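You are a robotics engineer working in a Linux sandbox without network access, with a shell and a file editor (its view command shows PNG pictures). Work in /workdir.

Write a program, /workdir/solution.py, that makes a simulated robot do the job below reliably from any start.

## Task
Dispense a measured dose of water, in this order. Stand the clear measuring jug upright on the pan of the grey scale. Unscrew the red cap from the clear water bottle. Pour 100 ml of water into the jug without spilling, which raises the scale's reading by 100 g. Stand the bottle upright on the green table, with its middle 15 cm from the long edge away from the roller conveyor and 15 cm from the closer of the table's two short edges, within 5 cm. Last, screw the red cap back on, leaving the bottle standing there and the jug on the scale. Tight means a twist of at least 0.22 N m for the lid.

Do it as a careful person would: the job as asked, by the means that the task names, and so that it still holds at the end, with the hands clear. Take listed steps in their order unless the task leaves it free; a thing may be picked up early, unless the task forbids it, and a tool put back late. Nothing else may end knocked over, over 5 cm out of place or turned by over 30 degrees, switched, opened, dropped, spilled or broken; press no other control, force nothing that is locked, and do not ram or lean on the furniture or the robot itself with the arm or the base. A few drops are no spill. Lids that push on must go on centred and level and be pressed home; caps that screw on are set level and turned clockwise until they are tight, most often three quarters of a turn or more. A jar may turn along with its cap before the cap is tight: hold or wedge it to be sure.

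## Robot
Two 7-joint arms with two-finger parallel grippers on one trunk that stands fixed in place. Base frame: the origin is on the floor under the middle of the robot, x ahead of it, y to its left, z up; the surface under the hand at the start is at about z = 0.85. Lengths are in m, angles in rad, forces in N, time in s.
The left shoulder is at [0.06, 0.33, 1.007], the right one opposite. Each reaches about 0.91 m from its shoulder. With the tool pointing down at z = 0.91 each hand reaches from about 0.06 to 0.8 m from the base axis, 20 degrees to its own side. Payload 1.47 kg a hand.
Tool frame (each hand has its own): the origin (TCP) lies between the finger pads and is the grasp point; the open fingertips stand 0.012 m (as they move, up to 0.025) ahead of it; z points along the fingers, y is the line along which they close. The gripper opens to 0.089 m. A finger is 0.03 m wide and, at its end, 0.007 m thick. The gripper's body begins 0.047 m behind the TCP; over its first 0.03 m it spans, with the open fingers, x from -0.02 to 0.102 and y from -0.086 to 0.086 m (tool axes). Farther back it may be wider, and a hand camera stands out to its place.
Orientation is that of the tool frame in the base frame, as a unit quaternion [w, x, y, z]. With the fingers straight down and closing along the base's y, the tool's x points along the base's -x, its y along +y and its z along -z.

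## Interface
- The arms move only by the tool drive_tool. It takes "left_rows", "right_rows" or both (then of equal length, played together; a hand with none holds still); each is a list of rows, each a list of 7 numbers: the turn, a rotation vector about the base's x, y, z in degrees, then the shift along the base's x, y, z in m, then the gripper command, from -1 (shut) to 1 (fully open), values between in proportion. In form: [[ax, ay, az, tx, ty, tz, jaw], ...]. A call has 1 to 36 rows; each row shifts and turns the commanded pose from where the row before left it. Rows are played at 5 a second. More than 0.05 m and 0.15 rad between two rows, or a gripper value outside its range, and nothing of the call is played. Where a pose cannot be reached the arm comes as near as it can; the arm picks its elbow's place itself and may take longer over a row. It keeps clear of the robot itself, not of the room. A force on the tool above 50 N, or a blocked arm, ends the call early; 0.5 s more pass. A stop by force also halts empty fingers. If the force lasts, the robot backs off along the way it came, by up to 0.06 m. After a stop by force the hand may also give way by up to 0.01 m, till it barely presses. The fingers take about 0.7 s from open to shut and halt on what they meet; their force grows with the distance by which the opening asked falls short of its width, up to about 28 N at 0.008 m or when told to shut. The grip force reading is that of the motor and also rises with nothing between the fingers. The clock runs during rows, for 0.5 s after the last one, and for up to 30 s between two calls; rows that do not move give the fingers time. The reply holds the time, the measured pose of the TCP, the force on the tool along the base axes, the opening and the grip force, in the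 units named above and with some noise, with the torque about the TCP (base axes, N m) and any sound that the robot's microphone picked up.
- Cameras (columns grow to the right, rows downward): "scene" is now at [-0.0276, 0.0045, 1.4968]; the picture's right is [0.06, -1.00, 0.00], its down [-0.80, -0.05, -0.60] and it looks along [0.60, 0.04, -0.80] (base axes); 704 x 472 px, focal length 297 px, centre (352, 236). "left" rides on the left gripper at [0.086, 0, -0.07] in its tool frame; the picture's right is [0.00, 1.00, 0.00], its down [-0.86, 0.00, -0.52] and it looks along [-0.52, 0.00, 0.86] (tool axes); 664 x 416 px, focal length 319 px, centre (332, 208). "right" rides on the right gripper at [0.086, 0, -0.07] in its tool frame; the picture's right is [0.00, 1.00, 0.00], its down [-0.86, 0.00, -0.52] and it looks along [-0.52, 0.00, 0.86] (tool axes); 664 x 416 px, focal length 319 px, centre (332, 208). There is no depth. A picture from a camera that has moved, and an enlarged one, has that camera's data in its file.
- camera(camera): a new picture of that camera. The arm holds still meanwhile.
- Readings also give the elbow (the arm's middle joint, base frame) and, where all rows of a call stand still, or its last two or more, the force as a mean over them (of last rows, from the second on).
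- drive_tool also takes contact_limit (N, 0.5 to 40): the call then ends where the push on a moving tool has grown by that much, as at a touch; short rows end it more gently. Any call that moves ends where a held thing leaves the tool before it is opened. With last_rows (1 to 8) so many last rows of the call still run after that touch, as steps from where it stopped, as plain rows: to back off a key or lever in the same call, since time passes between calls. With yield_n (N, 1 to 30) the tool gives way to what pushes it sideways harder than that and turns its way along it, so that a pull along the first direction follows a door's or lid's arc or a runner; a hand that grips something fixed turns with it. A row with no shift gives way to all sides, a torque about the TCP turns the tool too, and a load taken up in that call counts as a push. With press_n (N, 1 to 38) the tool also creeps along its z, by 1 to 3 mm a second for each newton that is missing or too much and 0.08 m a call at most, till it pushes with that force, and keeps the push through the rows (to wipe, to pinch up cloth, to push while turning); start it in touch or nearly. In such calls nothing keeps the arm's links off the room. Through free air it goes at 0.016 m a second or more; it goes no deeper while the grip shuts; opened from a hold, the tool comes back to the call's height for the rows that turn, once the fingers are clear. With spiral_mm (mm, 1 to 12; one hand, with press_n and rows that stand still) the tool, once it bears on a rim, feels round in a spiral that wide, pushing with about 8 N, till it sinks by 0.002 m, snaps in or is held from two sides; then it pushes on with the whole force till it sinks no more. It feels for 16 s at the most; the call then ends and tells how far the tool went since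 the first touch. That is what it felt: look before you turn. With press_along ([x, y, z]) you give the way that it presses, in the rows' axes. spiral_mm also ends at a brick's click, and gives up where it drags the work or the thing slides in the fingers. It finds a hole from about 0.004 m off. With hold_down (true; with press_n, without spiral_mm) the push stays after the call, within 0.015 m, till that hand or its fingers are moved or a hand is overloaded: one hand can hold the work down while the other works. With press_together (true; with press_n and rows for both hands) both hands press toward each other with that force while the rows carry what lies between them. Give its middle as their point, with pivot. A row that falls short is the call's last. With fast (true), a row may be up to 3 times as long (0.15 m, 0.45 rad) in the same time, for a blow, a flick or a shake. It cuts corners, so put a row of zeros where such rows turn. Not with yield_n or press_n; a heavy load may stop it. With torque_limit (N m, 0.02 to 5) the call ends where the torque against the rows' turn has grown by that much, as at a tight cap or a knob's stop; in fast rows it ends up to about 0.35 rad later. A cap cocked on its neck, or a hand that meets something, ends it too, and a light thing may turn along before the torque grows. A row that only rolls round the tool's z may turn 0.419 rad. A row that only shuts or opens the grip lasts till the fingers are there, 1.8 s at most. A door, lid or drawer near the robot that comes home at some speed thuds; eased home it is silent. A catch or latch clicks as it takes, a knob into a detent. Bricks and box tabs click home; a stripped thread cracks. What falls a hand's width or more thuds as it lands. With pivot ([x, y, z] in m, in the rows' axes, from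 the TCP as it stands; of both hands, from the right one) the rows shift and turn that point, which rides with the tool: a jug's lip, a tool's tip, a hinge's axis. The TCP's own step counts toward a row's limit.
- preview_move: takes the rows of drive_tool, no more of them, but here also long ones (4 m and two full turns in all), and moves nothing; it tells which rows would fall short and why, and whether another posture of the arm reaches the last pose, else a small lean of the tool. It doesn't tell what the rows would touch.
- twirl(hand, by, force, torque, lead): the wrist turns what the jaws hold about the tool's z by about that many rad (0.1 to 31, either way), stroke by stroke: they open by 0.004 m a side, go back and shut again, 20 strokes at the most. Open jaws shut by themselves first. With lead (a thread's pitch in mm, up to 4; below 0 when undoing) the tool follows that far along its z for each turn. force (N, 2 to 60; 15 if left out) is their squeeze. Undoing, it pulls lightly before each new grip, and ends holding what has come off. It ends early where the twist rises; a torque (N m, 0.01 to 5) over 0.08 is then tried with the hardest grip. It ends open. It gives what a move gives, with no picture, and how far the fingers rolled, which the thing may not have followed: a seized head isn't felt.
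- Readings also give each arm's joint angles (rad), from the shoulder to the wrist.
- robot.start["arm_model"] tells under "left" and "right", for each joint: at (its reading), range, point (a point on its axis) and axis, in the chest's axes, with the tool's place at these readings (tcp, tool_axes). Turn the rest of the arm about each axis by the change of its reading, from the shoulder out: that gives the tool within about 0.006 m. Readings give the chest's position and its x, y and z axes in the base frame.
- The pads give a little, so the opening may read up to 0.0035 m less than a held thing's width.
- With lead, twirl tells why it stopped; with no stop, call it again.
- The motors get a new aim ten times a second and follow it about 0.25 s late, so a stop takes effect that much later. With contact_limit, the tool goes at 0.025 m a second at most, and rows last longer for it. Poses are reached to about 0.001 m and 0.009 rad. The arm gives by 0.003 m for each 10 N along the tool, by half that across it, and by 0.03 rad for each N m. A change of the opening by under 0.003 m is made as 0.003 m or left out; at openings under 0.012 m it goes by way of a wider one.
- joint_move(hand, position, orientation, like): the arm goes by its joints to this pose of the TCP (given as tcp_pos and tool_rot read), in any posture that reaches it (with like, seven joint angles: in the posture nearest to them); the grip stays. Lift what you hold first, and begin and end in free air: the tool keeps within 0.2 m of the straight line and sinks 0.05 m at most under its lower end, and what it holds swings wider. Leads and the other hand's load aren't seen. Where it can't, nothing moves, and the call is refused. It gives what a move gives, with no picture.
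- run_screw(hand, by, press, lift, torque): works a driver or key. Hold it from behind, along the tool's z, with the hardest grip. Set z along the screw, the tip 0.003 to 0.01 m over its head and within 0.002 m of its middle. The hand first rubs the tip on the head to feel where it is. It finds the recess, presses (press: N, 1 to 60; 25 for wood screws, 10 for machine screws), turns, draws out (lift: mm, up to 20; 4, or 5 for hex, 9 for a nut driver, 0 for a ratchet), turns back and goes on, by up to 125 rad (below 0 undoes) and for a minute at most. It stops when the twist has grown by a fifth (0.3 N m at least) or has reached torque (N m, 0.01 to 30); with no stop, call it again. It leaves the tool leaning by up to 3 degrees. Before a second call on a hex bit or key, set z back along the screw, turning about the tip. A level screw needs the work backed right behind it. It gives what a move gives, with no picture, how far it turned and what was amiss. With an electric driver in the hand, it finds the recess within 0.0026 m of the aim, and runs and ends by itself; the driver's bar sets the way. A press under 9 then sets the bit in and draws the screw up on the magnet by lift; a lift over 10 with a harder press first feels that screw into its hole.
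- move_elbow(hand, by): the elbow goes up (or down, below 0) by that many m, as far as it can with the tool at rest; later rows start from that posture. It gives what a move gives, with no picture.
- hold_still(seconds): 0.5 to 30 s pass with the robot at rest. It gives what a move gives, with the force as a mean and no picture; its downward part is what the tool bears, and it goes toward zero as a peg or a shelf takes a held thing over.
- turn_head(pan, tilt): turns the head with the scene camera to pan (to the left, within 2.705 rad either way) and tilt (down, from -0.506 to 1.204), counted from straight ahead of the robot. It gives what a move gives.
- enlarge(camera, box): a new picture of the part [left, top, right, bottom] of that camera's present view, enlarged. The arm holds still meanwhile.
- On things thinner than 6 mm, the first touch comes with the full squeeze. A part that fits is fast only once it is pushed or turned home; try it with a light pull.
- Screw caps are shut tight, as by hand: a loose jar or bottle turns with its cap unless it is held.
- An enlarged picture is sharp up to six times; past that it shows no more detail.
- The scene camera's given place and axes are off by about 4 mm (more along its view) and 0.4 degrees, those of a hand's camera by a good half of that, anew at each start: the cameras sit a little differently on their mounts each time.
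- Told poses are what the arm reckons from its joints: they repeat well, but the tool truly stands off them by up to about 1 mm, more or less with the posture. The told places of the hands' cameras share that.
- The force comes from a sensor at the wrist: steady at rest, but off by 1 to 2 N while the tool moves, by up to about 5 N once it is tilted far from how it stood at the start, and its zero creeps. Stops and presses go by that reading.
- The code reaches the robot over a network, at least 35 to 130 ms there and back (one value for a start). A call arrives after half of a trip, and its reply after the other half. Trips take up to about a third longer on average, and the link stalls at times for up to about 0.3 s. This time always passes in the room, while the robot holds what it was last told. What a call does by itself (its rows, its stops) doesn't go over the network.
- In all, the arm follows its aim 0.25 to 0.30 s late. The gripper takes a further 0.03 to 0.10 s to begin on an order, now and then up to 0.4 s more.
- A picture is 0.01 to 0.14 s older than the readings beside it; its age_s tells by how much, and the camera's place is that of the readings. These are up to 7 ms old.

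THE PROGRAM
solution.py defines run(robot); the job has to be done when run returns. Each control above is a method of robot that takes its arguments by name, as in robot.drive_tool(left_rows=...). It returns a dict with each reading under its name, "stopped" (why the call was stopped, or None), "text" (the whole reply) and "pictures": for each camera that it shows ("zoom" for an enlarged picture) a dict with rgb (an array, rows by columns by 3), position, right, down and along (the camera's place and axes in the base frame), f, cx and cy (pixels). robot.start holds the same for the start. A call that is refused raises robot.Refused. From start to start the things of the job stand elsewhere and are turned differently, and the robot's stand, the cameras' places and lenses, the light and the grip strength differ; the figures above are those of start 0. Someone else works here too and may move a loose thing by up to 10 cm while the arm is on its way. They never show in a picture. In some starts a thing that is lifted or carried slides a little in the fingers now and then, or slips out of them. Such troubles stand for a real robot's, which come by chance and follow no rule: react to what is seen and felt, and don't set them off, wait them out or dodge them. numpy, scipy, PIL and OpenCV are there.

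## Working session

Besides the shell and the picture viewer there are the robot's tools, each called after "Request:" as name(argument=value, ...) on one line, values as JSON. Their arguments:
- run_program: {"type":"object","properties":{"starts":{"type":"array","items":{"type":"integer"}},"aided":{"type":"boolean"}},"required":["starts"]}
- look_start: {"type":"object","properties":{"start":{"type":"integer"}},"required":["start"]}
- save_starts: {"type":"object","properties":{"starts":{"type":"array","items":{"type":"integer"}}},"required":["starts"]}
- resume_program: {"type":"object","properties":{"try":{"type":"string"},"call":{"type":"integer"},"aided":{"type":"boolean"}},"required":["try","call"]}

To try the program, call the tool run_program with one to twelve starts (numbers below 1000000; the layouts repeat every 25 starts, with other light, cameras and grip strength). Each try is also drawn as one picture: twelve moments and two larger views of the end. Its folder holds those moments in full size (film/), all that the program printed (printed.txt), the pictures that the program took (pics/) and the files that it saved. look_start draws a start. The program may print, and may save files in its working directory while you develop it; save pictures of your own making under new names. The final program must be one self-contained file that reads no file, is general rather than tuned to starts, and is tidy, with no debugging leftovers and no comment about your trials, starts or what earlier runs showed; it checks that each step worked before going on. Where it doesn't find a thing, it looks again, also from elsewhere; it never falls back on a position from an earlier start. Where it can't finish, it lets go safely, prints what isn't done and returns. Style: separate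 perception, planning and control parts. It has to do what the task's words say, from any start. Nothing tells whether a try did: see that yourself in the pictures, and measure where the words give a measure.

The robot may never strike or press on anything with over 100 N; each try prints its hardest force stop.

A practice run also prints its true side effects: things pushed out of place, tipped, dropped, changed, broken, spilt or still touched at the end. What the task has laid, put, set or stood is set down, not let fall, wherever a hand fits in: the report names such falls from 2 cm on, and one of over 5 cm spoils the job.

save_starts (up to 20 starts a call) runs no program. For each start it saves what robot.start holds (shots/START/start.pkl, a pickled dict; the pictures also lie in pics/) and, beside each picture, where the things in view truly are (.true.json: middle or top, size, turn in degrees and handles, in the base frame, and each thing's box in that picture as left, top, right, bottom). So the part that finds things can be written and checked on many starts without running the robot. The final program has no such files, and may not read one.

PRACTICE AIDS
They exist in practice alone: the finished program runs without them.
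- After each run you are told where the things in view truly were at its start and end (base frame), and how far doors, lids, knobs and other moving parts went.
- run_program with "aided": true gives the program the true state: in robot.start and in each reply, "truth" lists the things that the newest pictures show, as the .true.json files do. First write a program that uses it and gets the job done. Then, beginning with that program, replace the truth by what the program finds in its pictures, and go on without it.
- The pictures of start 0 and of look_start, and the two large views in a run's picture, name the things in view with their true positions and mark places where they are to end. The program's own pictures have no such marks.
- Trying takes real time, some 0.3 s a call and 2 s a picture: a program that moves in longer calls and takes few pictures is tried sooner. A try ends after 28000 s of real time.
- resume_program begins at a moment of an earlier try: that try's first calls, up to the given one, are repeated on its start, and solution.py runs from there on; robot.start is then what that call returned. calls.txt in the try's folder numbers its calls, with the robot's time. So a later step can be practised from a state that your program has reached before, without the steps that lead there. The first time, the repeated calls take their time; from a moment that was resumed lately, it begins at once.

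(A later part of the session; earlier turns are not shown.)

View /workdir/pics/mont0.png

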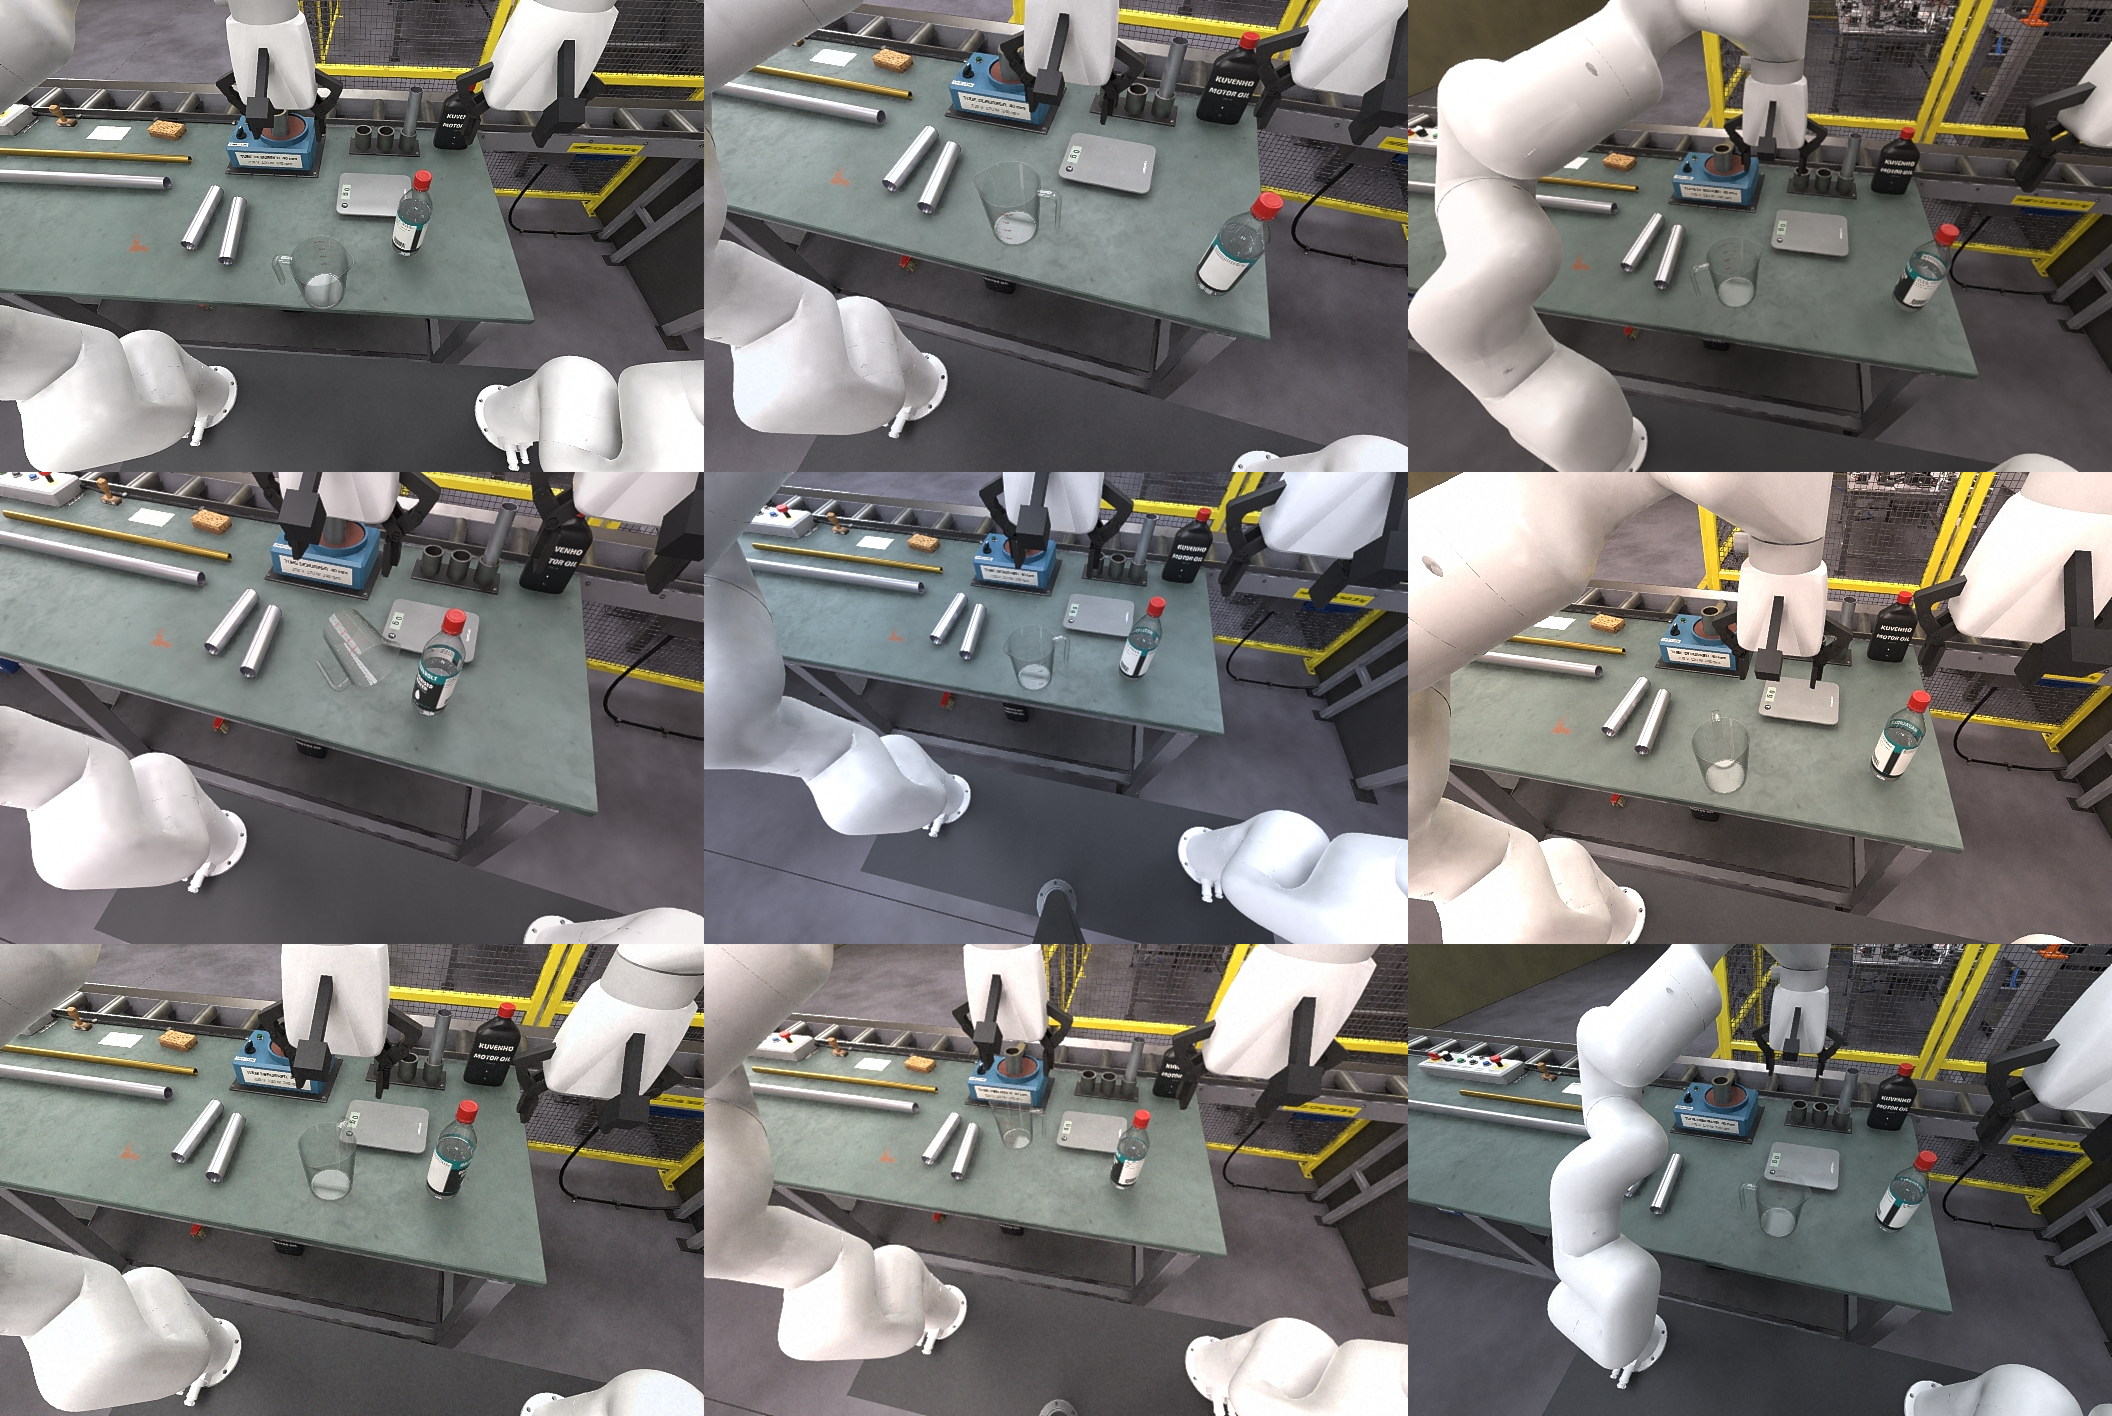

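View /workdir/pics/mont9.png

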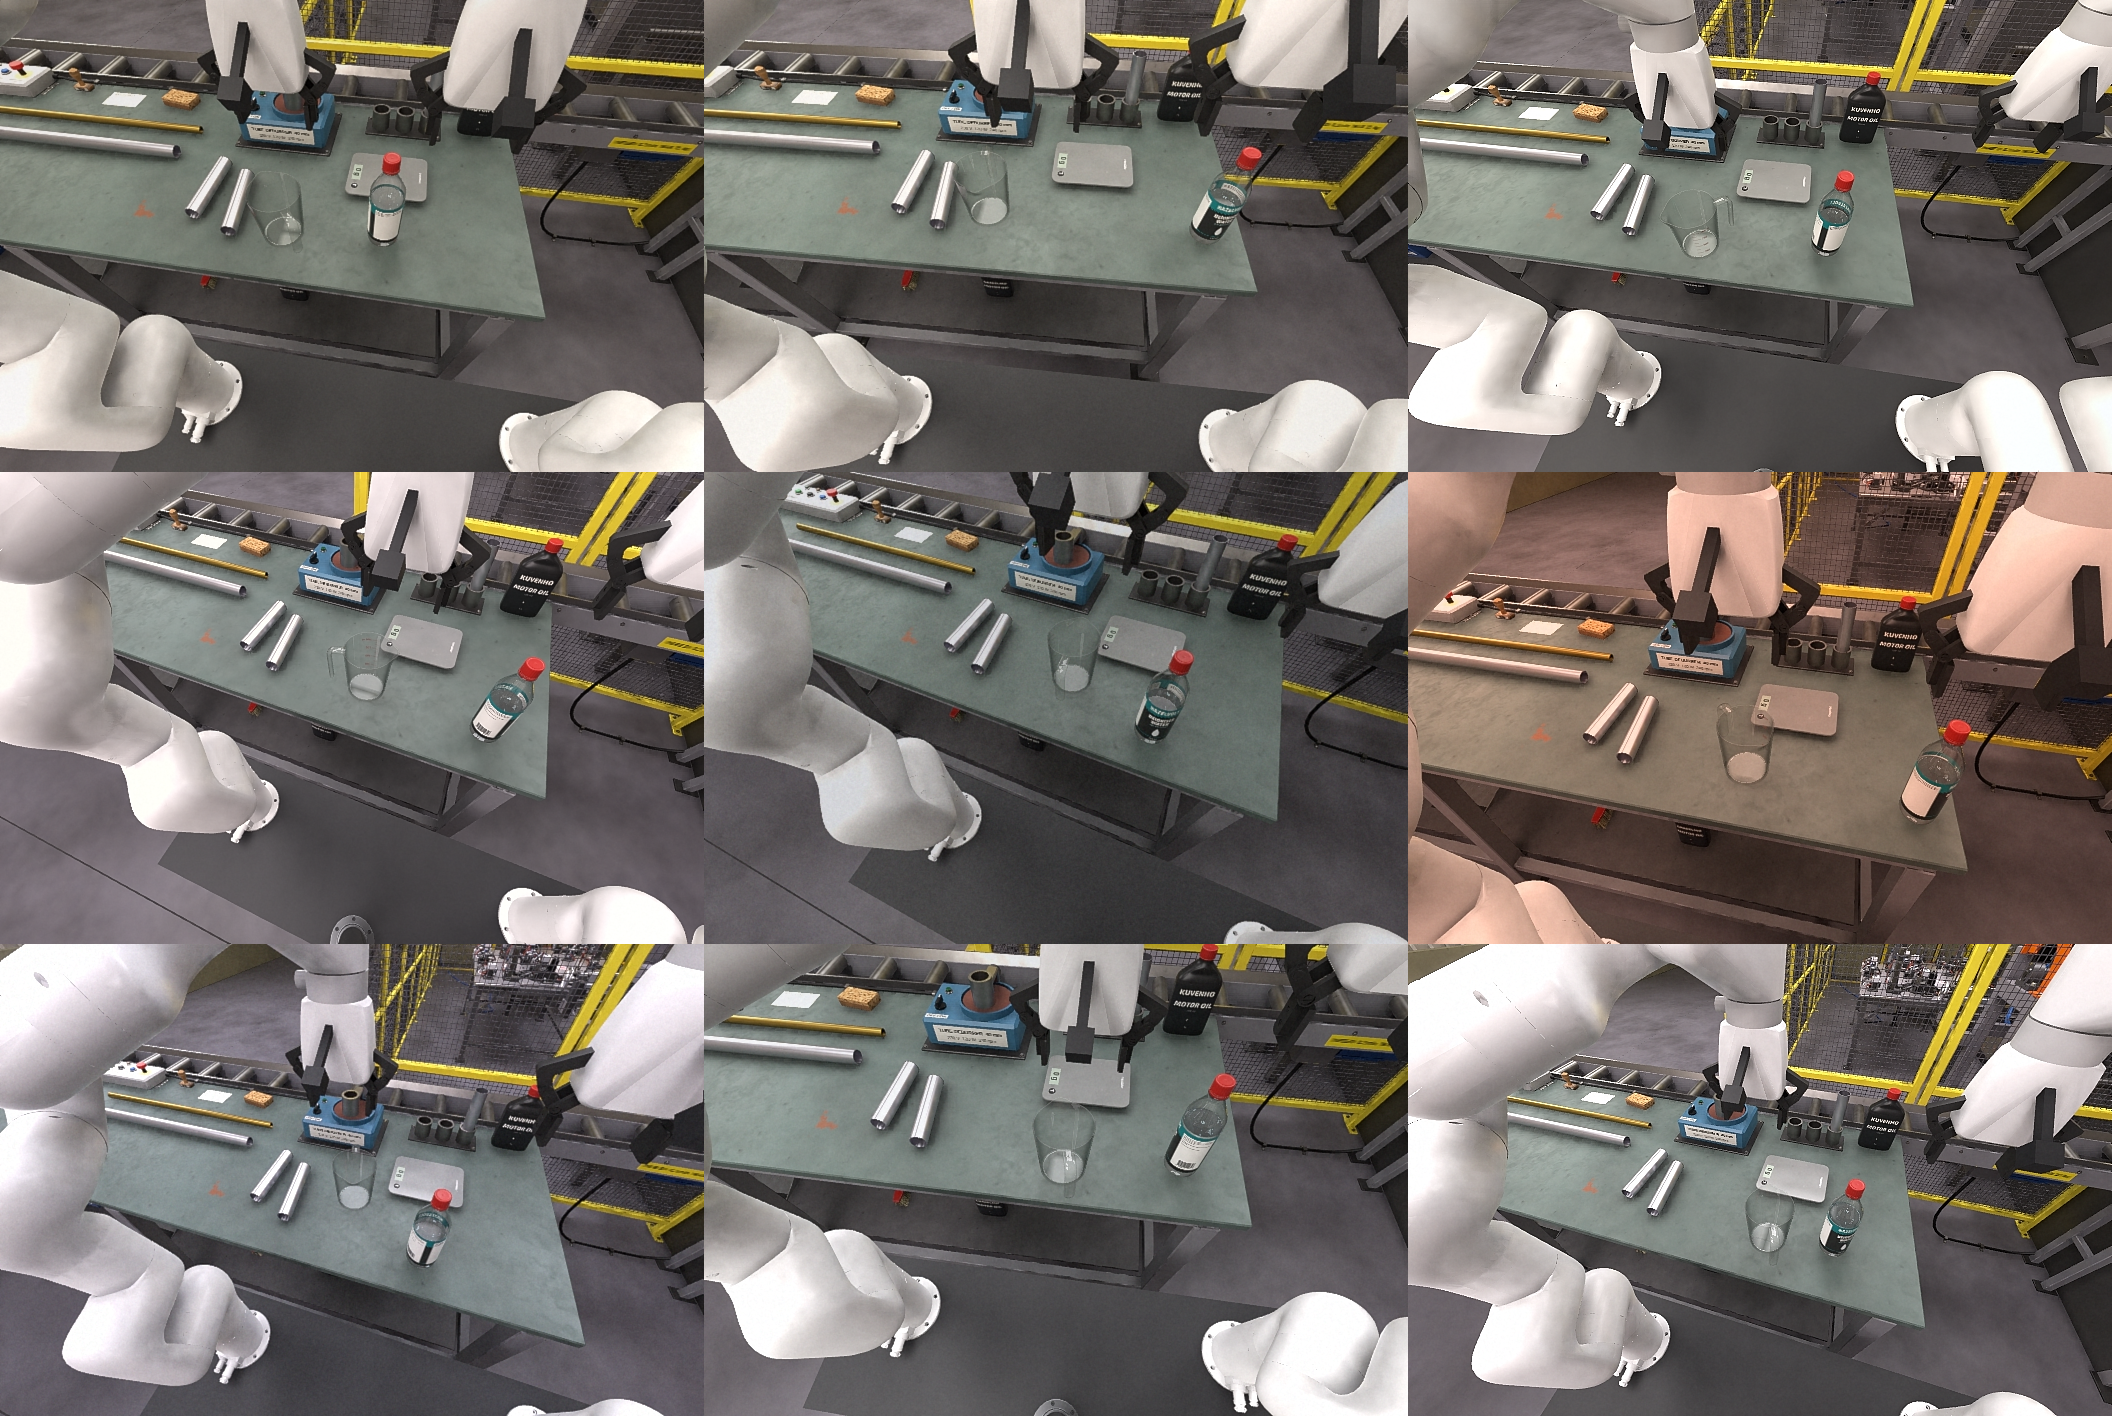

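View /workdir/pics/mont18.png

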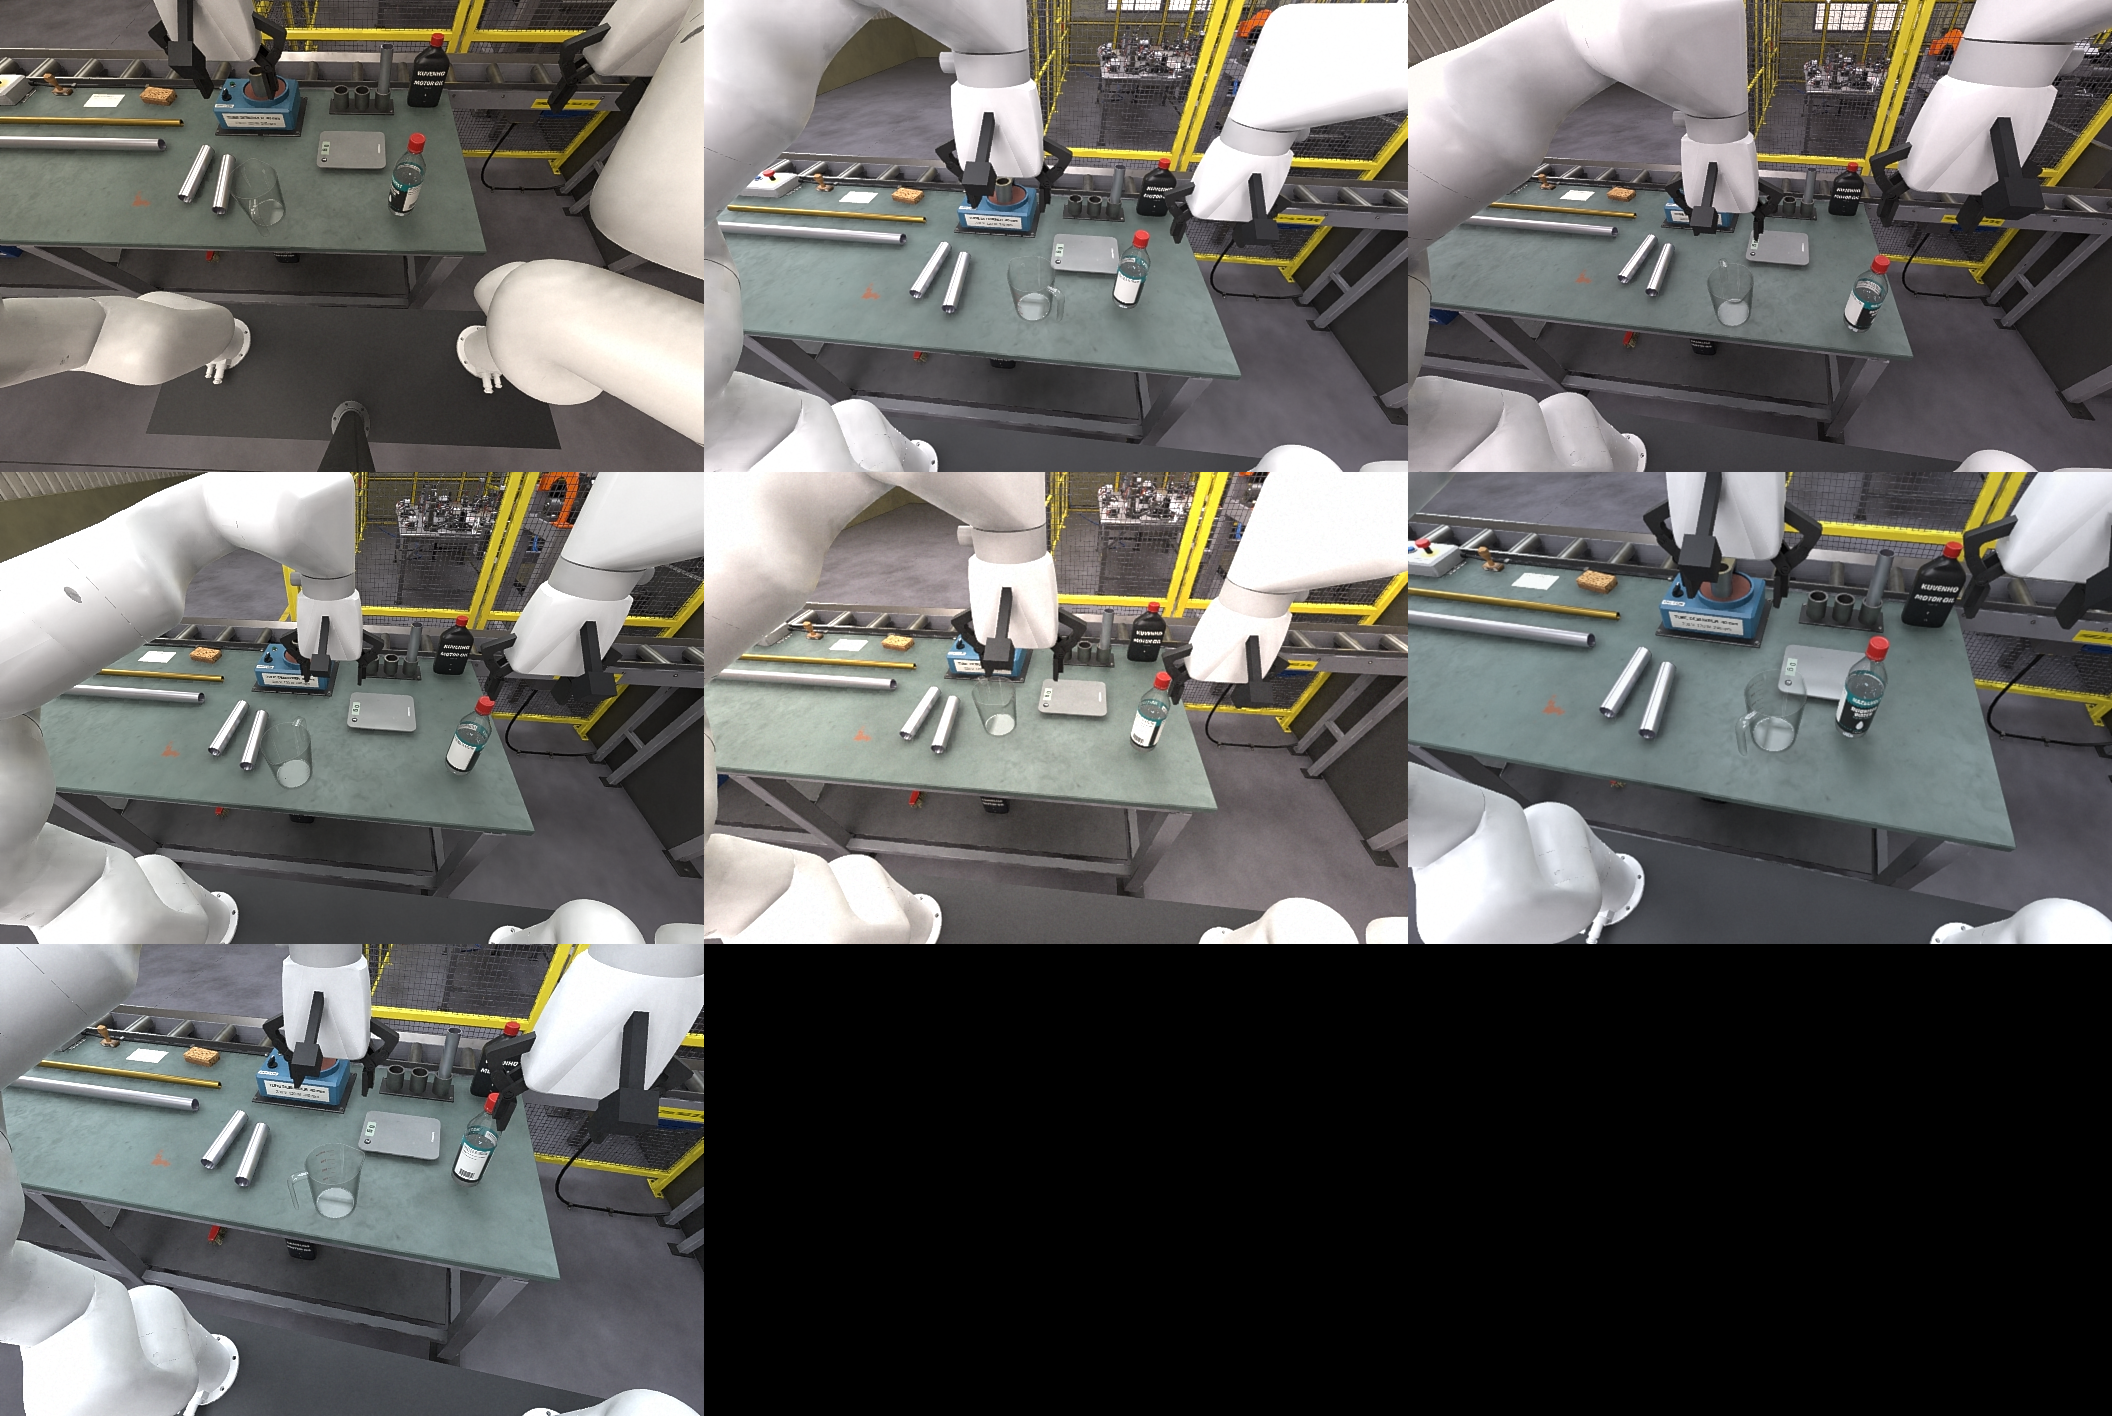

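Request:
save_starts(starts=[25,26,27,28,29,30,31,32,33,34,35,36,37,38,39,53,78,103,1003,50028])

```text
shots/25: start.pkl, pics/000_scene.true.json, pics/000_right.true.json, pics/000_left.true.json
shots/26: start.pkl, pics/000_scene.true.json, pics/000_right.true.json, pics/000_left.true.json
shots/27: start.pkl, pics/000_scene.true.json, pics/000_right.true.json, pics/000_left.true.json
shots/28: start.pkl, pics/000_scene.true.json, pics/000_right.true.json, pics/000_left.true.json
shots/29: start.pkl, pics/000_scene.true.json, pics/000_right.true.json, pics/000_left.true.json
shots/30: start.pkl, pics/000_scene.true.json, pics/000_right.true.json, pics/000_left.true.json
shots/31: start.pkl, pics/000_scene.true.json, pics/000_right.true.json, pics/000_left.true.json
shots/32: start.pkl, pics/000_scene.true.json, pics/000_right.true.json, pics/000_left.true.json
shots/33: start.pkl, pics/000_scene.true.json, pics/000_right.true.json, pics/000_left.true.json
shots/34: start.pkl, pics/000_scene.true.json, pics/000_right.true.json, pics/000_left.true.json
shots/35: start.pkl, pics/000_scene.true.json, pics/000_right.true.json, pics/000_left.true.json
shots/36: start.pkl, pics/000_scene.true.json, pics/000_right.true.json, pics/000_left.true.json
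shots/37: start.pkl, pics/000_scene.true.json, pics/000_right.true.json, pics/000_left.true.json
shots/38: start.pkl, pics/000_scene.true.json, pics/000_right.true.json, pics/000_left.true.json
shots/39: start.pkl, pics/000_scene.true.json, pics/000_right.true.json, pics/000_left.true.json
shots/53: start.pkl, pics/000_scene.true.json, pics/000_right.true.json, pics/000_left.true.json
shots/78: start.pkl, pics/000_scene.true.json, pics/000_right.true.json, pics/000_left.true.json
shots/103: start.pkl, pics/000_scene.true.json, pics/000_right.true.json, pics/000_left.true.json
shots/1003: start.pkl, pics/000_scene.true.json, pics/000_right.true.json, pics/000_left.true.json
shots/50028: start.pkl, pics/000_scene.true.json, pics/000_right.true.json, pics/000_left.true.json
```

Request:
look_start(start=3)

```text
time_s: 0.0
left_tcp_pos: [0.2943, 0.1263, 1.272]
left_tool_rot: [-0.001, 0.0, 1.0, 0.0]
left_ft_force: [0.0, 0.0, 0.0]
left_ft_torque: [0.0, 0.0, 0.0]
left_grip_width: 0.0888
left_grip_force: 0.1
left_joint angles: [0.77, -0.318, -0.037, 1.443, -0.012, 2.014, -2.412]
left_elbow: [0.032, 0.36, 1.302]
right_tcp_pos: [0.3013, -0.1083, 1.3013]
right_tool_rot: [0.0, 0.0, 1.0, 0.001]
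right_ft_force: [0.0, 0.0, 0.0]
right_ft_torque: [0.0, 0.0, 0.0]
right_grip_width: 0.0888
right_grip_force: 0.0
right_joint angles: [0.649, -0.183, 0.072, 1.21, 0.016, 2.114, -2.414]
right_elbow: [0.056, -0.3278, 1.3049]
chest position: [-0.0, -0.0, 1.007]
chest axes: [[1.0, -0.0004, 0.0], [0.0004, 1.0, 0.0], [0.0, 0.0, 1.0]]
head pan, tilt: [0.284, 0.974]
pictures: runs/004_start3/pics/000_scene.png, runs/004_start3/pics/000_right.png, runs/004_start3/pics/000_left.png
```

```bash
cd /workdir; python3 -c "
import json,pickle,numpy as np
for s in [3,25, 26, 27, 28, 29, 30, 31, 32, 33, 34, 35, 36, 37, 38, 39, 53, 78, 103, 1003, 50028]:
    T={}
    for c in ['scene','right','left']:
        for t in json.load(open(f'shots/{s}/pics/000_{c}.true.json'))['things']:
            T[t['name']]=t
    d=pickle.load(open(f'shots/{s}/start.pkl','rb'))
    j=T['measuring jug']; b=T['deionised water bottle']
    print(s,s%25,d['left_tcp_pos'],d['pictures']['scene']['f'],j['centre'],j['yaw'],j['tilt'],j['handles'],b['centre'],T['kitchen scale pan']['top'])
"
python3 -c "
from PIL import Image
a=Image.open('shots/3/pics/000_left.png').convert('RGB'); b=Image.open('shots/3/pics/000_right.png').convert('RGB')
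M=Image.new('RGB',(664*2,416)); M.paste(a,(0,0)); M.paste(b,(664,0)); M=M.resize((664*3,624),Image.LANCZOS); M.save('pics/t.png')"
```

```text
3 3 [0.2943, 0.1263, 1.272] 361.4 [0.497, 0.176, 0.898] 137.0 86 [[0.439, 0.22, 0.863]] [0.441, -0.013, 0.971] [0.65, 0.002, 0.868]
25 0 [0.3152, 0.0586, 1.2738] 323.3 [0.284, 0.101, 0.922] 89.0 0 [[0.286, 0.181, 0.93]] [0.43, -0.115, 0.971] [0.6, -0.048, 0.868]
26 1 [0.3811, 0.0897, 1.2063] 287.1 [0.405, 0.214, 0.922] -88.0 0 [[0.408, 0.134, 0.93]] [0.386, -0.193, 0.971] [0.65, 0.052, 0.868]
27 2 [0.3846, 0.0738, 1.206] 277.3 [0.405, 0.158, 0.922] 120.0 0 [[0.365, 0.227, 0.93]] [0.457, -0.281, 0.971] [0.65, -0.048, 0.868]
28 3 [0.2857, 0.1447, 1.2965] 329.5 [0.497, 0.176, 0.898] 137.0 86 [[0.439, 0.22, 0.863]] [0.441, -0.013, 0.971] [0.65, 0.002, 0.868]
29 4 [0.3069, 0.0924, 1.2859] 274.4 [0.423, 0.158, 0.922] -60.0 0 [[0.463, 0.088, 0.93]] [0.491, -0.1, 0.971] [0.7, 0.002, 0.868]
30 5 [0.3022, 0.1066, 1.2864] 343.1 [0.38, 0.174, 0.922] 24.0 0 [[0.454, 0.206, 0.93]] [0.458, -0.206, 0.971] [0.65, 0.002, 0.868]
31 6 [0.3737, 0.1164, 1.2444] 274.2 [0.451, 0.164, 0.922] -12.0 0 [[0.53, 0.147, 0.93]] [0.48, -0.088, 0.971] [0.65, 0.052, 0.868]
32 7 [0.366, 0.1391, 1.2344] 326.1 [0.582, 0.245, 0.922] -95.0 0 [[0.575, 0.165, 0.93]] [0.474, -0.086, 0.971] [0.65, 0.002, 0.868]
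33 8 [0.3151, 0.0608, 1.2482] 284.4 [0.385, 0.075, 0.922] 89.0 0 [[0.386, 0.155, 0.93]] [0.449, -0.227, 0.971] [0.6, 0.002, 0.868]
34 9 [0.3294, 0.2113, 1.2681] 310.6 [0.414, 0.248, 0.922] -140.0 0 [[0.353, 0.197, 0.93]] [0.452, 0.013, 0.971] [0.65, 0.002, 0.868]
35 10 [0.4587, 0.0609, 1.2286] 352.3 [0.523, 0.226, 0.922] 4.0 0 [[0.603, 0.231, 0.93]] [0.494, -0.309, 0.971] [0.7, -0.048, 0.868]
36 11 [0.2863, 0.1438, 1.2762] 302.9 [0.398, 0.229, 0.922] -55.0 0 [[0.445, 0.164, 0.93]] [0.433, -0.089, 0.971] [0.65, 0.052, 0.868]
37 12 [0.3643, 0.143, 1.2062] 268.0 [0.429, 0.183, 0.922] 103.0 0 [[0.41, 0.261, 0.93]] [0.414, -0.15, 0.971] [0.65, 0.052, 0.868]
38 13 [0.2897, 0.1361, 1.281] 338.8 [0.455, 0.203, 0.922] -176.0 0 [[0.375, 0.198, 0.93]] [0.395, -0.02, 0.971] [0.65, 0.052, 0.868]
39 14 [0.3029, 0.1041, 1.2636] 315.6 [0.496, 0.166, 0.922] 48.0 0 [[0.55, 0.225, 0.93]] [0.454, -0.219, 0.971] [0.7, 0.052, 0.868]
53 3 [0.276, 0.1631, 1.2869] 328.6 [0.497, 0.176, 0.898] 137.0 86 [[0.439, 0.22, 0.863]] [0.441, -0.013, 0.971] [0.65, 0.002, 0.868]
78 3 [0.2885, 0.1371, 1.2779] 317.4 [0.497, 0.176, 0.898] 137.0 86 [[0.439, 0.22, 0.863]] [0.441, -0.013, 0.971] [0.65, 0.002, 0.868]
103 3 [0.3454, 0.1845, 1.2312] 330.4 [0.497, 0.177, 0.898] 137.0 86 [[0.439, 0.22, 0.863]] [0.441, -0.013, 0.971] [0.65, 0.002, 0.868]
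1003 3 [0.3522, 0.1705, 1.2594] 266.9 [0.497, 0.176, 0.898] 137.0 86 [[0.439, 0.22, 0.863]] [0.441, -0.013, 0.971] [0.65, 0.002, 0.868]
50028 3 [0.2977, 0.118, 1.275] 325.0 [0.497, 0.177, 0.898] 137.0 86 [[0.439, 0.22, 0.863]] [0.441, -0.013, 0.971] [0.65, 0.002, 0.868]
```

View /workdir/pics/t.png

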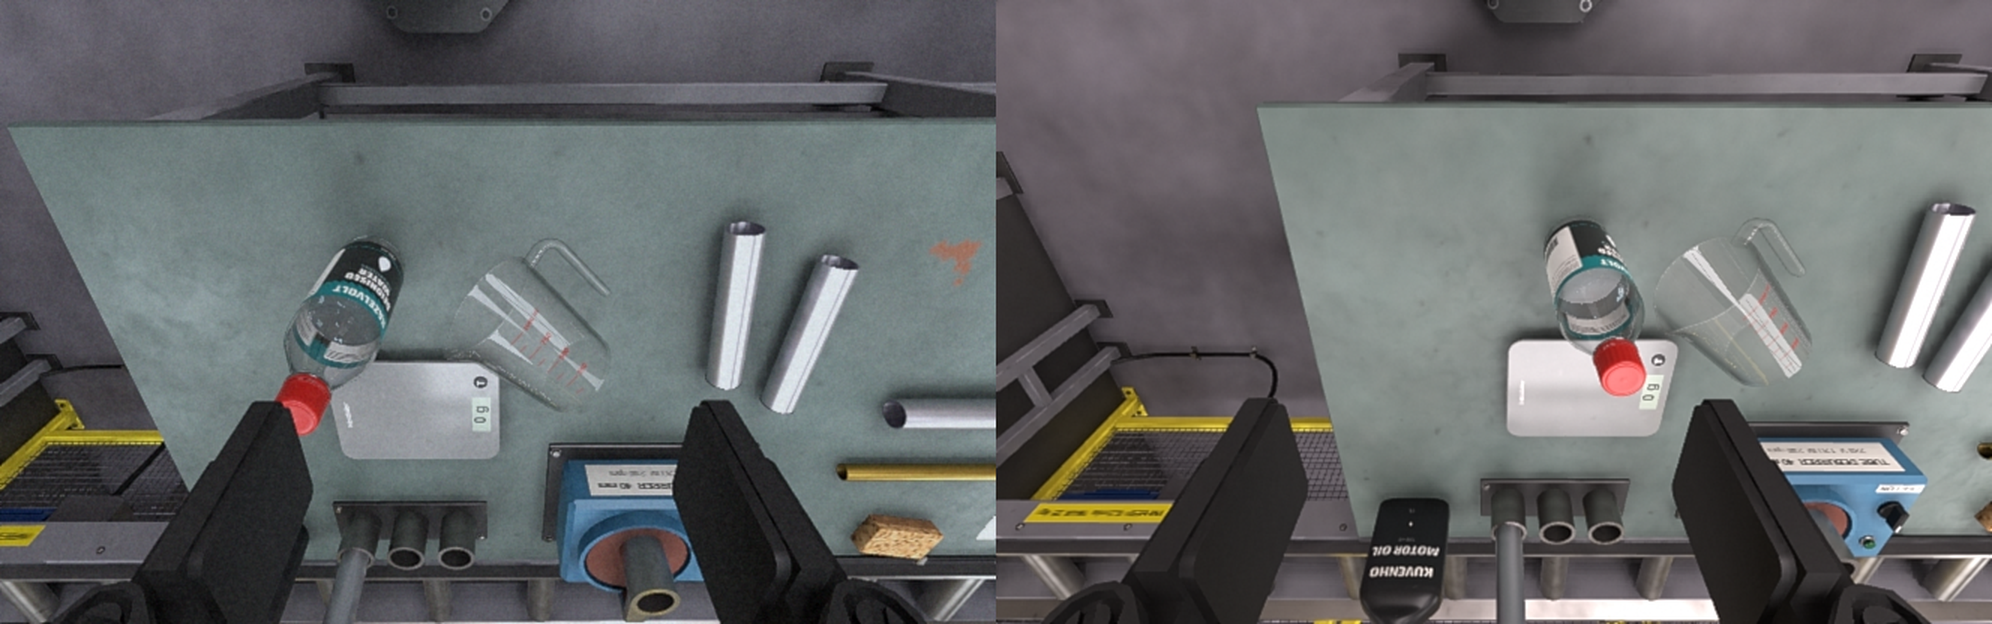

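```bash
mkdir -p /workdir/dev && cd /workdir && cat > dev/kin.py <<'EOF'
import numpy as np, pickle
from scipy.spatial.transform import Rotation as Rot
def axis_rot(a,t):
    x,y,z=a; c,s=np.cos(t),np.sin(t); C=1-c
    return np.array([[c+x*x*C,x*y*C-z*s,x*z*C+y*s],[y*x*C+z*s,c+y*y*C,y*z*C-x*s],[z*x*C-y*s,z*y*C+x*s,c+z*z*C]])
class Arm:
    def __init__(s,m,chest):
        s.at=np.array(m['at']); s.rng=np.array(m['range']); s.pt=np.array(m['point'])+chest
        s.ax=np.array(m['axis']); s.ax/=np.linalg.norm(s.ax,axis=1)[:,None]
        s.tcp=np.array(m['tcp'])+chest; s.R=Rot.from_matrix(np.array(m['tool_axes']).T).as_matrix()
    def fk(s,q):
        R=np.eye(3); t=np.zeros(3); P=[];A=[]
        for i in range(7):
            p=R@s.pt[i]+t; a=R@s.ax[i]; P.append(p);A.append(a)
            Ri=axis_rot(a,q[i]-s.at[i]); R=Ri@R; t=Ri@(t-p)+p
        return R@s.tcp+t,R@s.R,np.array(P),np.array(A)
    def ik(s,p,R,q0,it=80,margin=0.05):
        q=np.array(q0,float)
        for k in range(it):
            pp,RR,P,A=s.fk(q)
            e=np.r_[p-pp,0.3*Rot.from_matrix(R@RR.T).as_rotvec()]
            if np.linalg.norm(e)<2e-4: return q,True
            J=np.vstack([np.cross(A,pp-P).T,0.3*A.T])
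            dq=J.T@np.linalg.solve(J@J.T+1e-4*np.eye(6),e)
            dq*=min(1,0.3/np.abs(dq).max())
            q=np.clip(q+dq,s.rng[:,0]+margin,s.rng[:,1]-margin)
        return q,False
def load(s=0):
    d=pickle.load(open(f'/workdir/shots/{s}/start.pkl','rb'))
    return {h:Arm(d['arm_model'][h],np.array(d['chest position'])) for h in ('left','right')}
def side(h,pitch=0,roll=0):
    z=np.array([np.cos(h)*np.cos(pitch),np.sin(h)*np.cos(pitch),-np.sin(pitch)])
    x=np.array([np.cos(h)*np.sin(pitch),np.sin(h)*np.sin(pitch),np.cos(pitch)])
    return np.c_[x,np.cross(z,x),z]@axis_rot([0,0,1],roll)
def down(yaw):
    return axis_rot([0,0,1],yaw)@np.diag([-1.,1,-1])
EOF
cat > dev/t1.py <<'EOF'
from kin import *
np.set_printoptions(precision=2,suppress=True,linewidth=160)
A=load(); rng=np.random.default_rng(0)
def sols(arm,p,R,n=40):
    out=[]
    for i in range(n):
        q,ok=arm.ik(np.array(p),R,rng.uniform(arm.rng[:,0],arm.rng[:,1])*0.8)
        if ok: out.append(q)
    return out
for h in A:
    p,R,P,Ax=A[h].fk(np.zeros(7)); print(h,p,'\n',R,'\n',P,'\n',Ax)
for p in [(0.39,-0.25,1.085),(0.49,-0.25,1.085),(0.49,-0.15,1.085),(0.585,-0.16,1.085),(0.45,0.013,1.085),(0.7,0.05,1.0),(0.7,-0.05,1.0),(0.64,-0.05,1.0)]:
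    print(p,[len(sols(A[h],p,down(0),15)) for h in A])
for p in [(0.39,-0.25,0.94),(0.49,-0.25,0.94),(0.494,-0.31,0.94),(0.344,-0.045,0.94),(0.45,0.013,0.94)]:
    for hd in (0,-20,-40,-60,-80,-100):
        S=sols(A['left'],p,side(np.radians(hd)),20)
        if S:
            S.sort(key=lambda q:-A['left'].fk(q)[2][3][2]); q=S[0]; P=A['left'].fk(q)[2]
            print(p,hd,len(S),q,P[3],P[5])
        else: print(p,hd,0)
EOF
cd dev && time python3 t1.py
```

```text
left [-0.04  0.33  1.89] 
 [[-1. -0. -0.]
 [ 0. -1. -0.]
 [-0. -0.  1.]] 
 [[ 0.06  0.33  1.01]
 [ 0.06  0.33  1.01]
 [ 0.06  0.33  1.3 ]
 [ 0.11  0.33  1.3 ]
 [ 0.04  0.33  1.64]
 [ 0.04  0.33  1.64]
 [-0.04  0.33  1.74]] 
 [[ 0.  0. -1.]
 [-0.  1.  0.]
 [ 0.  0. -1.]
 [-0.  1.  0.]
 [ 0.  0. -1.]
 [ 0.  1.  0.]
 [ 0.  0. -1.]]
right [-0.04 -0.33  1.89] 
 [[-1. -0.  0.]
 [ 0. -1.  0.]
 [ 0.  0.  1.]] 
 [[ 0.06 -0.33  1.01]
 [ 0.06 -0.33  1.01]
 [ 0.06 -0.33  1.3 ]
 [ 0.11 -0.33  1.3 ]
 [ 0.04 -0.33  1.64]
 [ 0.04 -0.33  1.64]
 [-0.04 -0.33  1.74]] 
 [[ 0.  0.  1.]
 [-0.  1.  0.]
 [-0. -0.  1.]
 [-0.  1.  0.]
 [ 0. -0.  1.]
 [-0.  1. -0.]
 [ 0.  0.  1.]]
(0.39, -0.25, 1.085) [0, 4]
(0.49, -0.25, 1.085) [0, 7]
(0.49, -0.15, 1.085) [0, 11]
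(0.585, -0.16, 1.085) [0, 1]
(0.45, 0.013, 1.085) [4, 6]
(0.7, 0.05, 1.0) [0, 0]
(0.7, -0.05, 1.0) [0, 0]
(0.64, -0.05, 1.0) [0, 3]
(0.39, -0.25, 0.94) 0 8 [ 1.25  0.76  0.22  1.62 -1.79  1.57  2.36] [0.12 0.1  1.18] [ 0.14 -0.2   0.99]
(0.39, -0.25, 0.94) -20 10 [-1.3  -0.66  2.53  1.9  -1.88  0.96  2.67] [0.03 0.12 1.21] [ 0.17 -0.13  1.01]
(0.39, -0.25, 0.94) -40 11 [ 2.12  0.78 -1.02  2.02 -2.43  0.7  -3.  ] [-0.02  0.11  1.2 ] [ 0.19 -0.1   1.02]
(0.39, -0.25, 0.94) -60 7 [-2.28 -0.83 -2.9   2.04 -0.02 -1.28 -0.17] [0.21 0.13 1.17] [ 0.26 -0.04  0.87]
(0.39, -0.25, 0.94) -80 16 [ 0.42  0.51  0.53  2.07  2.51  0.92 -3.  ] [0.22 0.23 1.24] [ 0.34 -0.01  1.02]
(0.39, -0.25, 0.94) -100 5 [-1.89 -0.62  2.6   1.96  2.24  1.42 -2.46] [0.15 0.14 1.22] [0.39 0.   1.  ]
(0.49, -0.25, 0.94) 0 5 [-2.73 -1.51 -1.76  1.58 -3.    1.98  1.77] [0.31 0.16 1.01] [ 0.24 -0.18  0.96]
(0.49, -0.25, 0.94) -20 10 [ 1.53  1.17 -0.46  1.38  1.27 -0.92 -0.41] [0.09 0.04 1.08] [ 0.25 -0.19  0.87]
(0.49, -0.25, 0.94) -40 9 [-2.25 -0.56 -3.    1.89 -2.76  0.94  2.83] [0.18 0.17 1.23] [ 0.32 -0.07  1.01]
(0.49, -0.25, 0.94) -60 10 [ 0.91  0.55 -0.02  1.9   2.95  0.89 -3.  ] [0.18 0.17 1.23] [ 0.36 -0.04  1.02]
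(0.49, -0.25, 0.94) -80 17 [ 0.14  0.79  0.78  1.77  2.19  0.7  -2.95] [0.29 0.26 1.19] [ 0.43 -0.01  1.01]
(0.49, -0.25, 0.94) -100 10 [ 1.24  0.93 -0.8   1.65  2.35  1.61 -2.22] [0.18 0.1  1.15] [0.47 0.   0.99]
(0.494, -0.31, 0.94) 0 7 [-1.81 -1.05  3.    1.12 -1.65  1.25  2.19] [0.13 0.06 1.11] [ 0.25 -0.25  0.98]
(0.494, -0.31, 0.94) -20 12 [ 1.68  1.   -0.79  1.45 -1.74  0.64  2.61] [0.07 0.06 1.14] [ 0.28 -0.19  1.01]
(0.494, -0.31, 0.94) -40 14 [ 1.27  0.73 -0.27  1.61 -2.6   0.77  2.92] [0.14 0.11 1.19] [ 0.32 -0.14  1.01]
(0.494, -0.31, 0.94) -60 5 [0.62 0.74 0.4  1.64 2.97 0.74 3.  ] [0.24 0.18 1.19] [ 0.38 -0.09  1.02]
(0.494, -0.31, 0.94) -80 8 [ 0.16  1.48  1.08  1.44 -1.11 -0.49 -0.25] [0.34 0.24 1.01] [ 0.43 -0.07  0.87]
(0.494, -0.31, 0.94) -100 4 [-1.64 -1.48  1.8   1.47  3.    1.69 -1.79] [0.13 0.04 1.02] [ 0.46 -0.05  0.96]
(0.344, -0.045, 0.94) 0 6 [ 1.38  0.77  0.1   2.15  1.44 -1.61 -0.24] [0.1  0.09 1.18] [ 0.1  -0.06  0.87]
(0.344, -0.045, 0.94) -20 10 [-0.16  0.51  1.48  2.73 -2.33  1.74  2.55] [0.21 0.3  1.26] [0.13 0.08 1.  ]
(0.344, -0.045, 0.94) -40 6 [-2.17  0.08 -3.    2.83 -2.7   1.21  2.99] [0.07 0.3  1.3 ] [0.16 0.12 1.02]
(0.344, -0.045, 0.94) -60 4 [ 0.06 -0.13  0.78  2.85  2.92  1.22 -2.97] [0.06 0.29 1.3 ] [0.21 0.16 1.01]
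(0.344, -0.045, 0.94) -80 12 [-2.4  -0.01  2.96  2.74  2.26  1.31 -2.84] [0.11 0.3  1.3 ] [0.28 0.19 1.01]
(0.344, -0.045, 0.94) -100 15 [ 1.26  0.28 -0.88  2.53  1.87  1.66 -2.67] [0.13 0.23 1.28] [0.35 0.2  1.01]
(0.45, 0.013, 0.94) 0 10 [ 1.21  0.18 -0.1   2.52 -1.99  1.36  2.74] [0.1  0.23 1.29] [0.2  0.04 1.01]
(0.45, 0.013, 0.94) -20 7 [-0.68  0.74  1.47  2.75 -2.85  1.56  2.36] [0.25 0.42 1.22] [0.24 0.15 0.99]
(0.45, 0.013, 0.94) -40 2 [-1.18 -1.97  1.72  2.69  0.27 -1.42  1.87] [0.01 0.06 0.88] [0.31 0.23 0.96]
(0.45, 0.013, 0.94) -60 10 [-0.32  0.07  0.74  2.68  2.46  1.21 -2.92] [0.13 0.31 1.3 ] [0.31 0.22 1.01]
(0.45, 0.013, 0.94) -80 10 [ 0.54  0.2  -0.3   2.5   1.98  1.44 -2.71] [0.16 0.29 1.28] [0.38 0.25 1.01]
(0.45, 0.013, 0.94) -100 9 [-0.7   0.61  0.96  2.23  1.3   1.16 -2.55] [0.23 0.42 1.23] [0.45 0.26 1.  ]
real	0m8.662s
user	0m8.731s
sys	0m0.044s
```

```bash
cd /workdir && cat > dev/explib.py <<'EOF'
import numpy as np, pickle, os, sys
from scipy.spatial.transform import Rotation as Rot
np.set_printoptions(precision=4,suppress=True,linewidth=170)
def axis_rot(a,t):
    return Rot.from_rotvec(np.array(a,float)*t).as_matrix()
def side(h,pitch=0,roll=0):
    z=np.array([np.cos(h)*np.cos(pitch),np.sin(h)*np.cos(pitch),-np.sin(pitch)])
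    x=np.array([np.cos(h)*np.sin(pitch),np.sin(h)*np.sin(pitch),np.cos(pitch)])
    return np.c_[x,np.cross(z,x),z]@axis_rot([0,0,1],roll)
def down(yaw):
    return axis_rot([0,0,1],yaw)@np.diag([-1.,1,-1])
def quat(R):
    x,y,z,w=Rot.from_matrix(R).as_quat(); return [float(w),float(x),float(y),float(z)]
class Bot:
    def __init__(s,robot):
        s.r=robot; s.last=dict(robot.start); s.jaw={'left':1.,'right':1.}; s.n=0
    def call(s,name,**k):
        r=getattr(s.r,name)(**k); s.last.update(r); return r
    def pose(s,h):
        w,x,y,z=s.last[h+'_tool_rot']
        return np.array(s.last[h+'_tcp_pos']),Rot.from_quat([x,y,z,w]).as_matrix()
    def move(s,h,p=None,R=None,jaw=None,step=0.04,astep=0.12,**k):
        p0,R0=s.pose(h)
        p=p0 if p is None else np.array(p,float); R=R0 if R is None else R
        if jaw is not None: s.jaw[h]=jaw
        rv=Rot.from_matrix(R@R0.T).as_rotvec()
        n=int(max(1,np.ceil(np.linalg.norm(p-p0)/step),np.ceil(np.linalg.norm(rv)/astep)))
        row=[float(v) for v in np.r_[np.degrees(rv)/n,(p-p0)/n,s.jaw[h]]]
        while n>0:
            r=s.call('drive_tool',**{h+'_rows':[row]*min(n,36)},**k); n-=36
            if r['stopped']: print('stopped',r['stopped']); break
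        return r
    def grip(s,h,jaw):
        s.jaw[h]=jaw
        return s.call('drive_tool',**{h+'_rows':[[0,0,0,0,0,0,jaw]]*2})
    def jmove(s,h,p,R,like=None):
        k={} if like is None else {'like':[float(v) for v in like]}
        return s.call('joint_move',hand=h,position=[float(v) for v in p],orientation=quat(R),**k)
    def zoom(s,cam,pic,P,half):
        d=np.array(P)-pic['position']; z=d@pic['along']
        u=pic['cx']+pic['f']*(d@pic['right'])/z; v=pic['cy']+pic['f']*(d@pic['down'])/z
        r=pic['f']*half/z; H,W=pic['rgb'].shape[:2]
        box=[int(max(0,u-r)),int(max(0,v-r)),int(min(W,u+r)),int(min(H,v+r))]
        return s.call('enlarge',camera=cam,box=box)['pictures']['zoom']
def truth(r):
    t=r.get('truth')
    if isinstance(t,dict): t=t.get('things',t)
    return {x['name']:x for x in t}
def info(p): return {k:(v.shape if k=='rgb' else v) for k,v in p.items()}
EOF
cat > dev/e1.py <<'EOF'
def run(robot):
    b=Bot(robot); print(os.getcwd(),os.listdir('.'),robot.start.keys(),[a for a in dir(robot) if a[0]!='_'])
    T=truth(robot.start)
    jug=T['measuring jug']['centre']; bot=T['deionised water bottle']['centre']; pan=np.array(T['kitchen scale pan']['top'])
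    r=b.move('left',[0.3,0.4,1.25]); print(r['text']); print(r.keys(), r['pictures'].keys())
    r=b.move('right',[0.3,-0.45,1.25]); print(r['time_s'])
    r=b.call('turn_head',pan=0.0,tilt=0.85); print(r['time_s'],r['pictures'].keys())
    r=b.call('camera',camera='scene'); sc=r['pictures']['scene']; print(r['text'],info(sc))
    for P,h in ((jug,0.14),(bot,0.15),(pan,0.16),(pan+[0,0.104,0],0.06)):
        z=b.zoom('scene',sc,P,h); print(info(z),b.last['time_s'])
    b.move('left',[jug[0]+0.02,jug[1],1.2])
    lp=b.call('camera',camera='left')['pictures']['left']
    b.move('left',[pan[0]-0.05,pan[1]+0.1,1.15])
    lp=b.call('camera',camera='left')['pictures']['left']
    z=b.zoom('left',lp,pan+[0,0.104,0],0.05); print(info(z))
EOF
cat dev/explib.py dev/e1.py > solution.py
```

```text
(no output)
```

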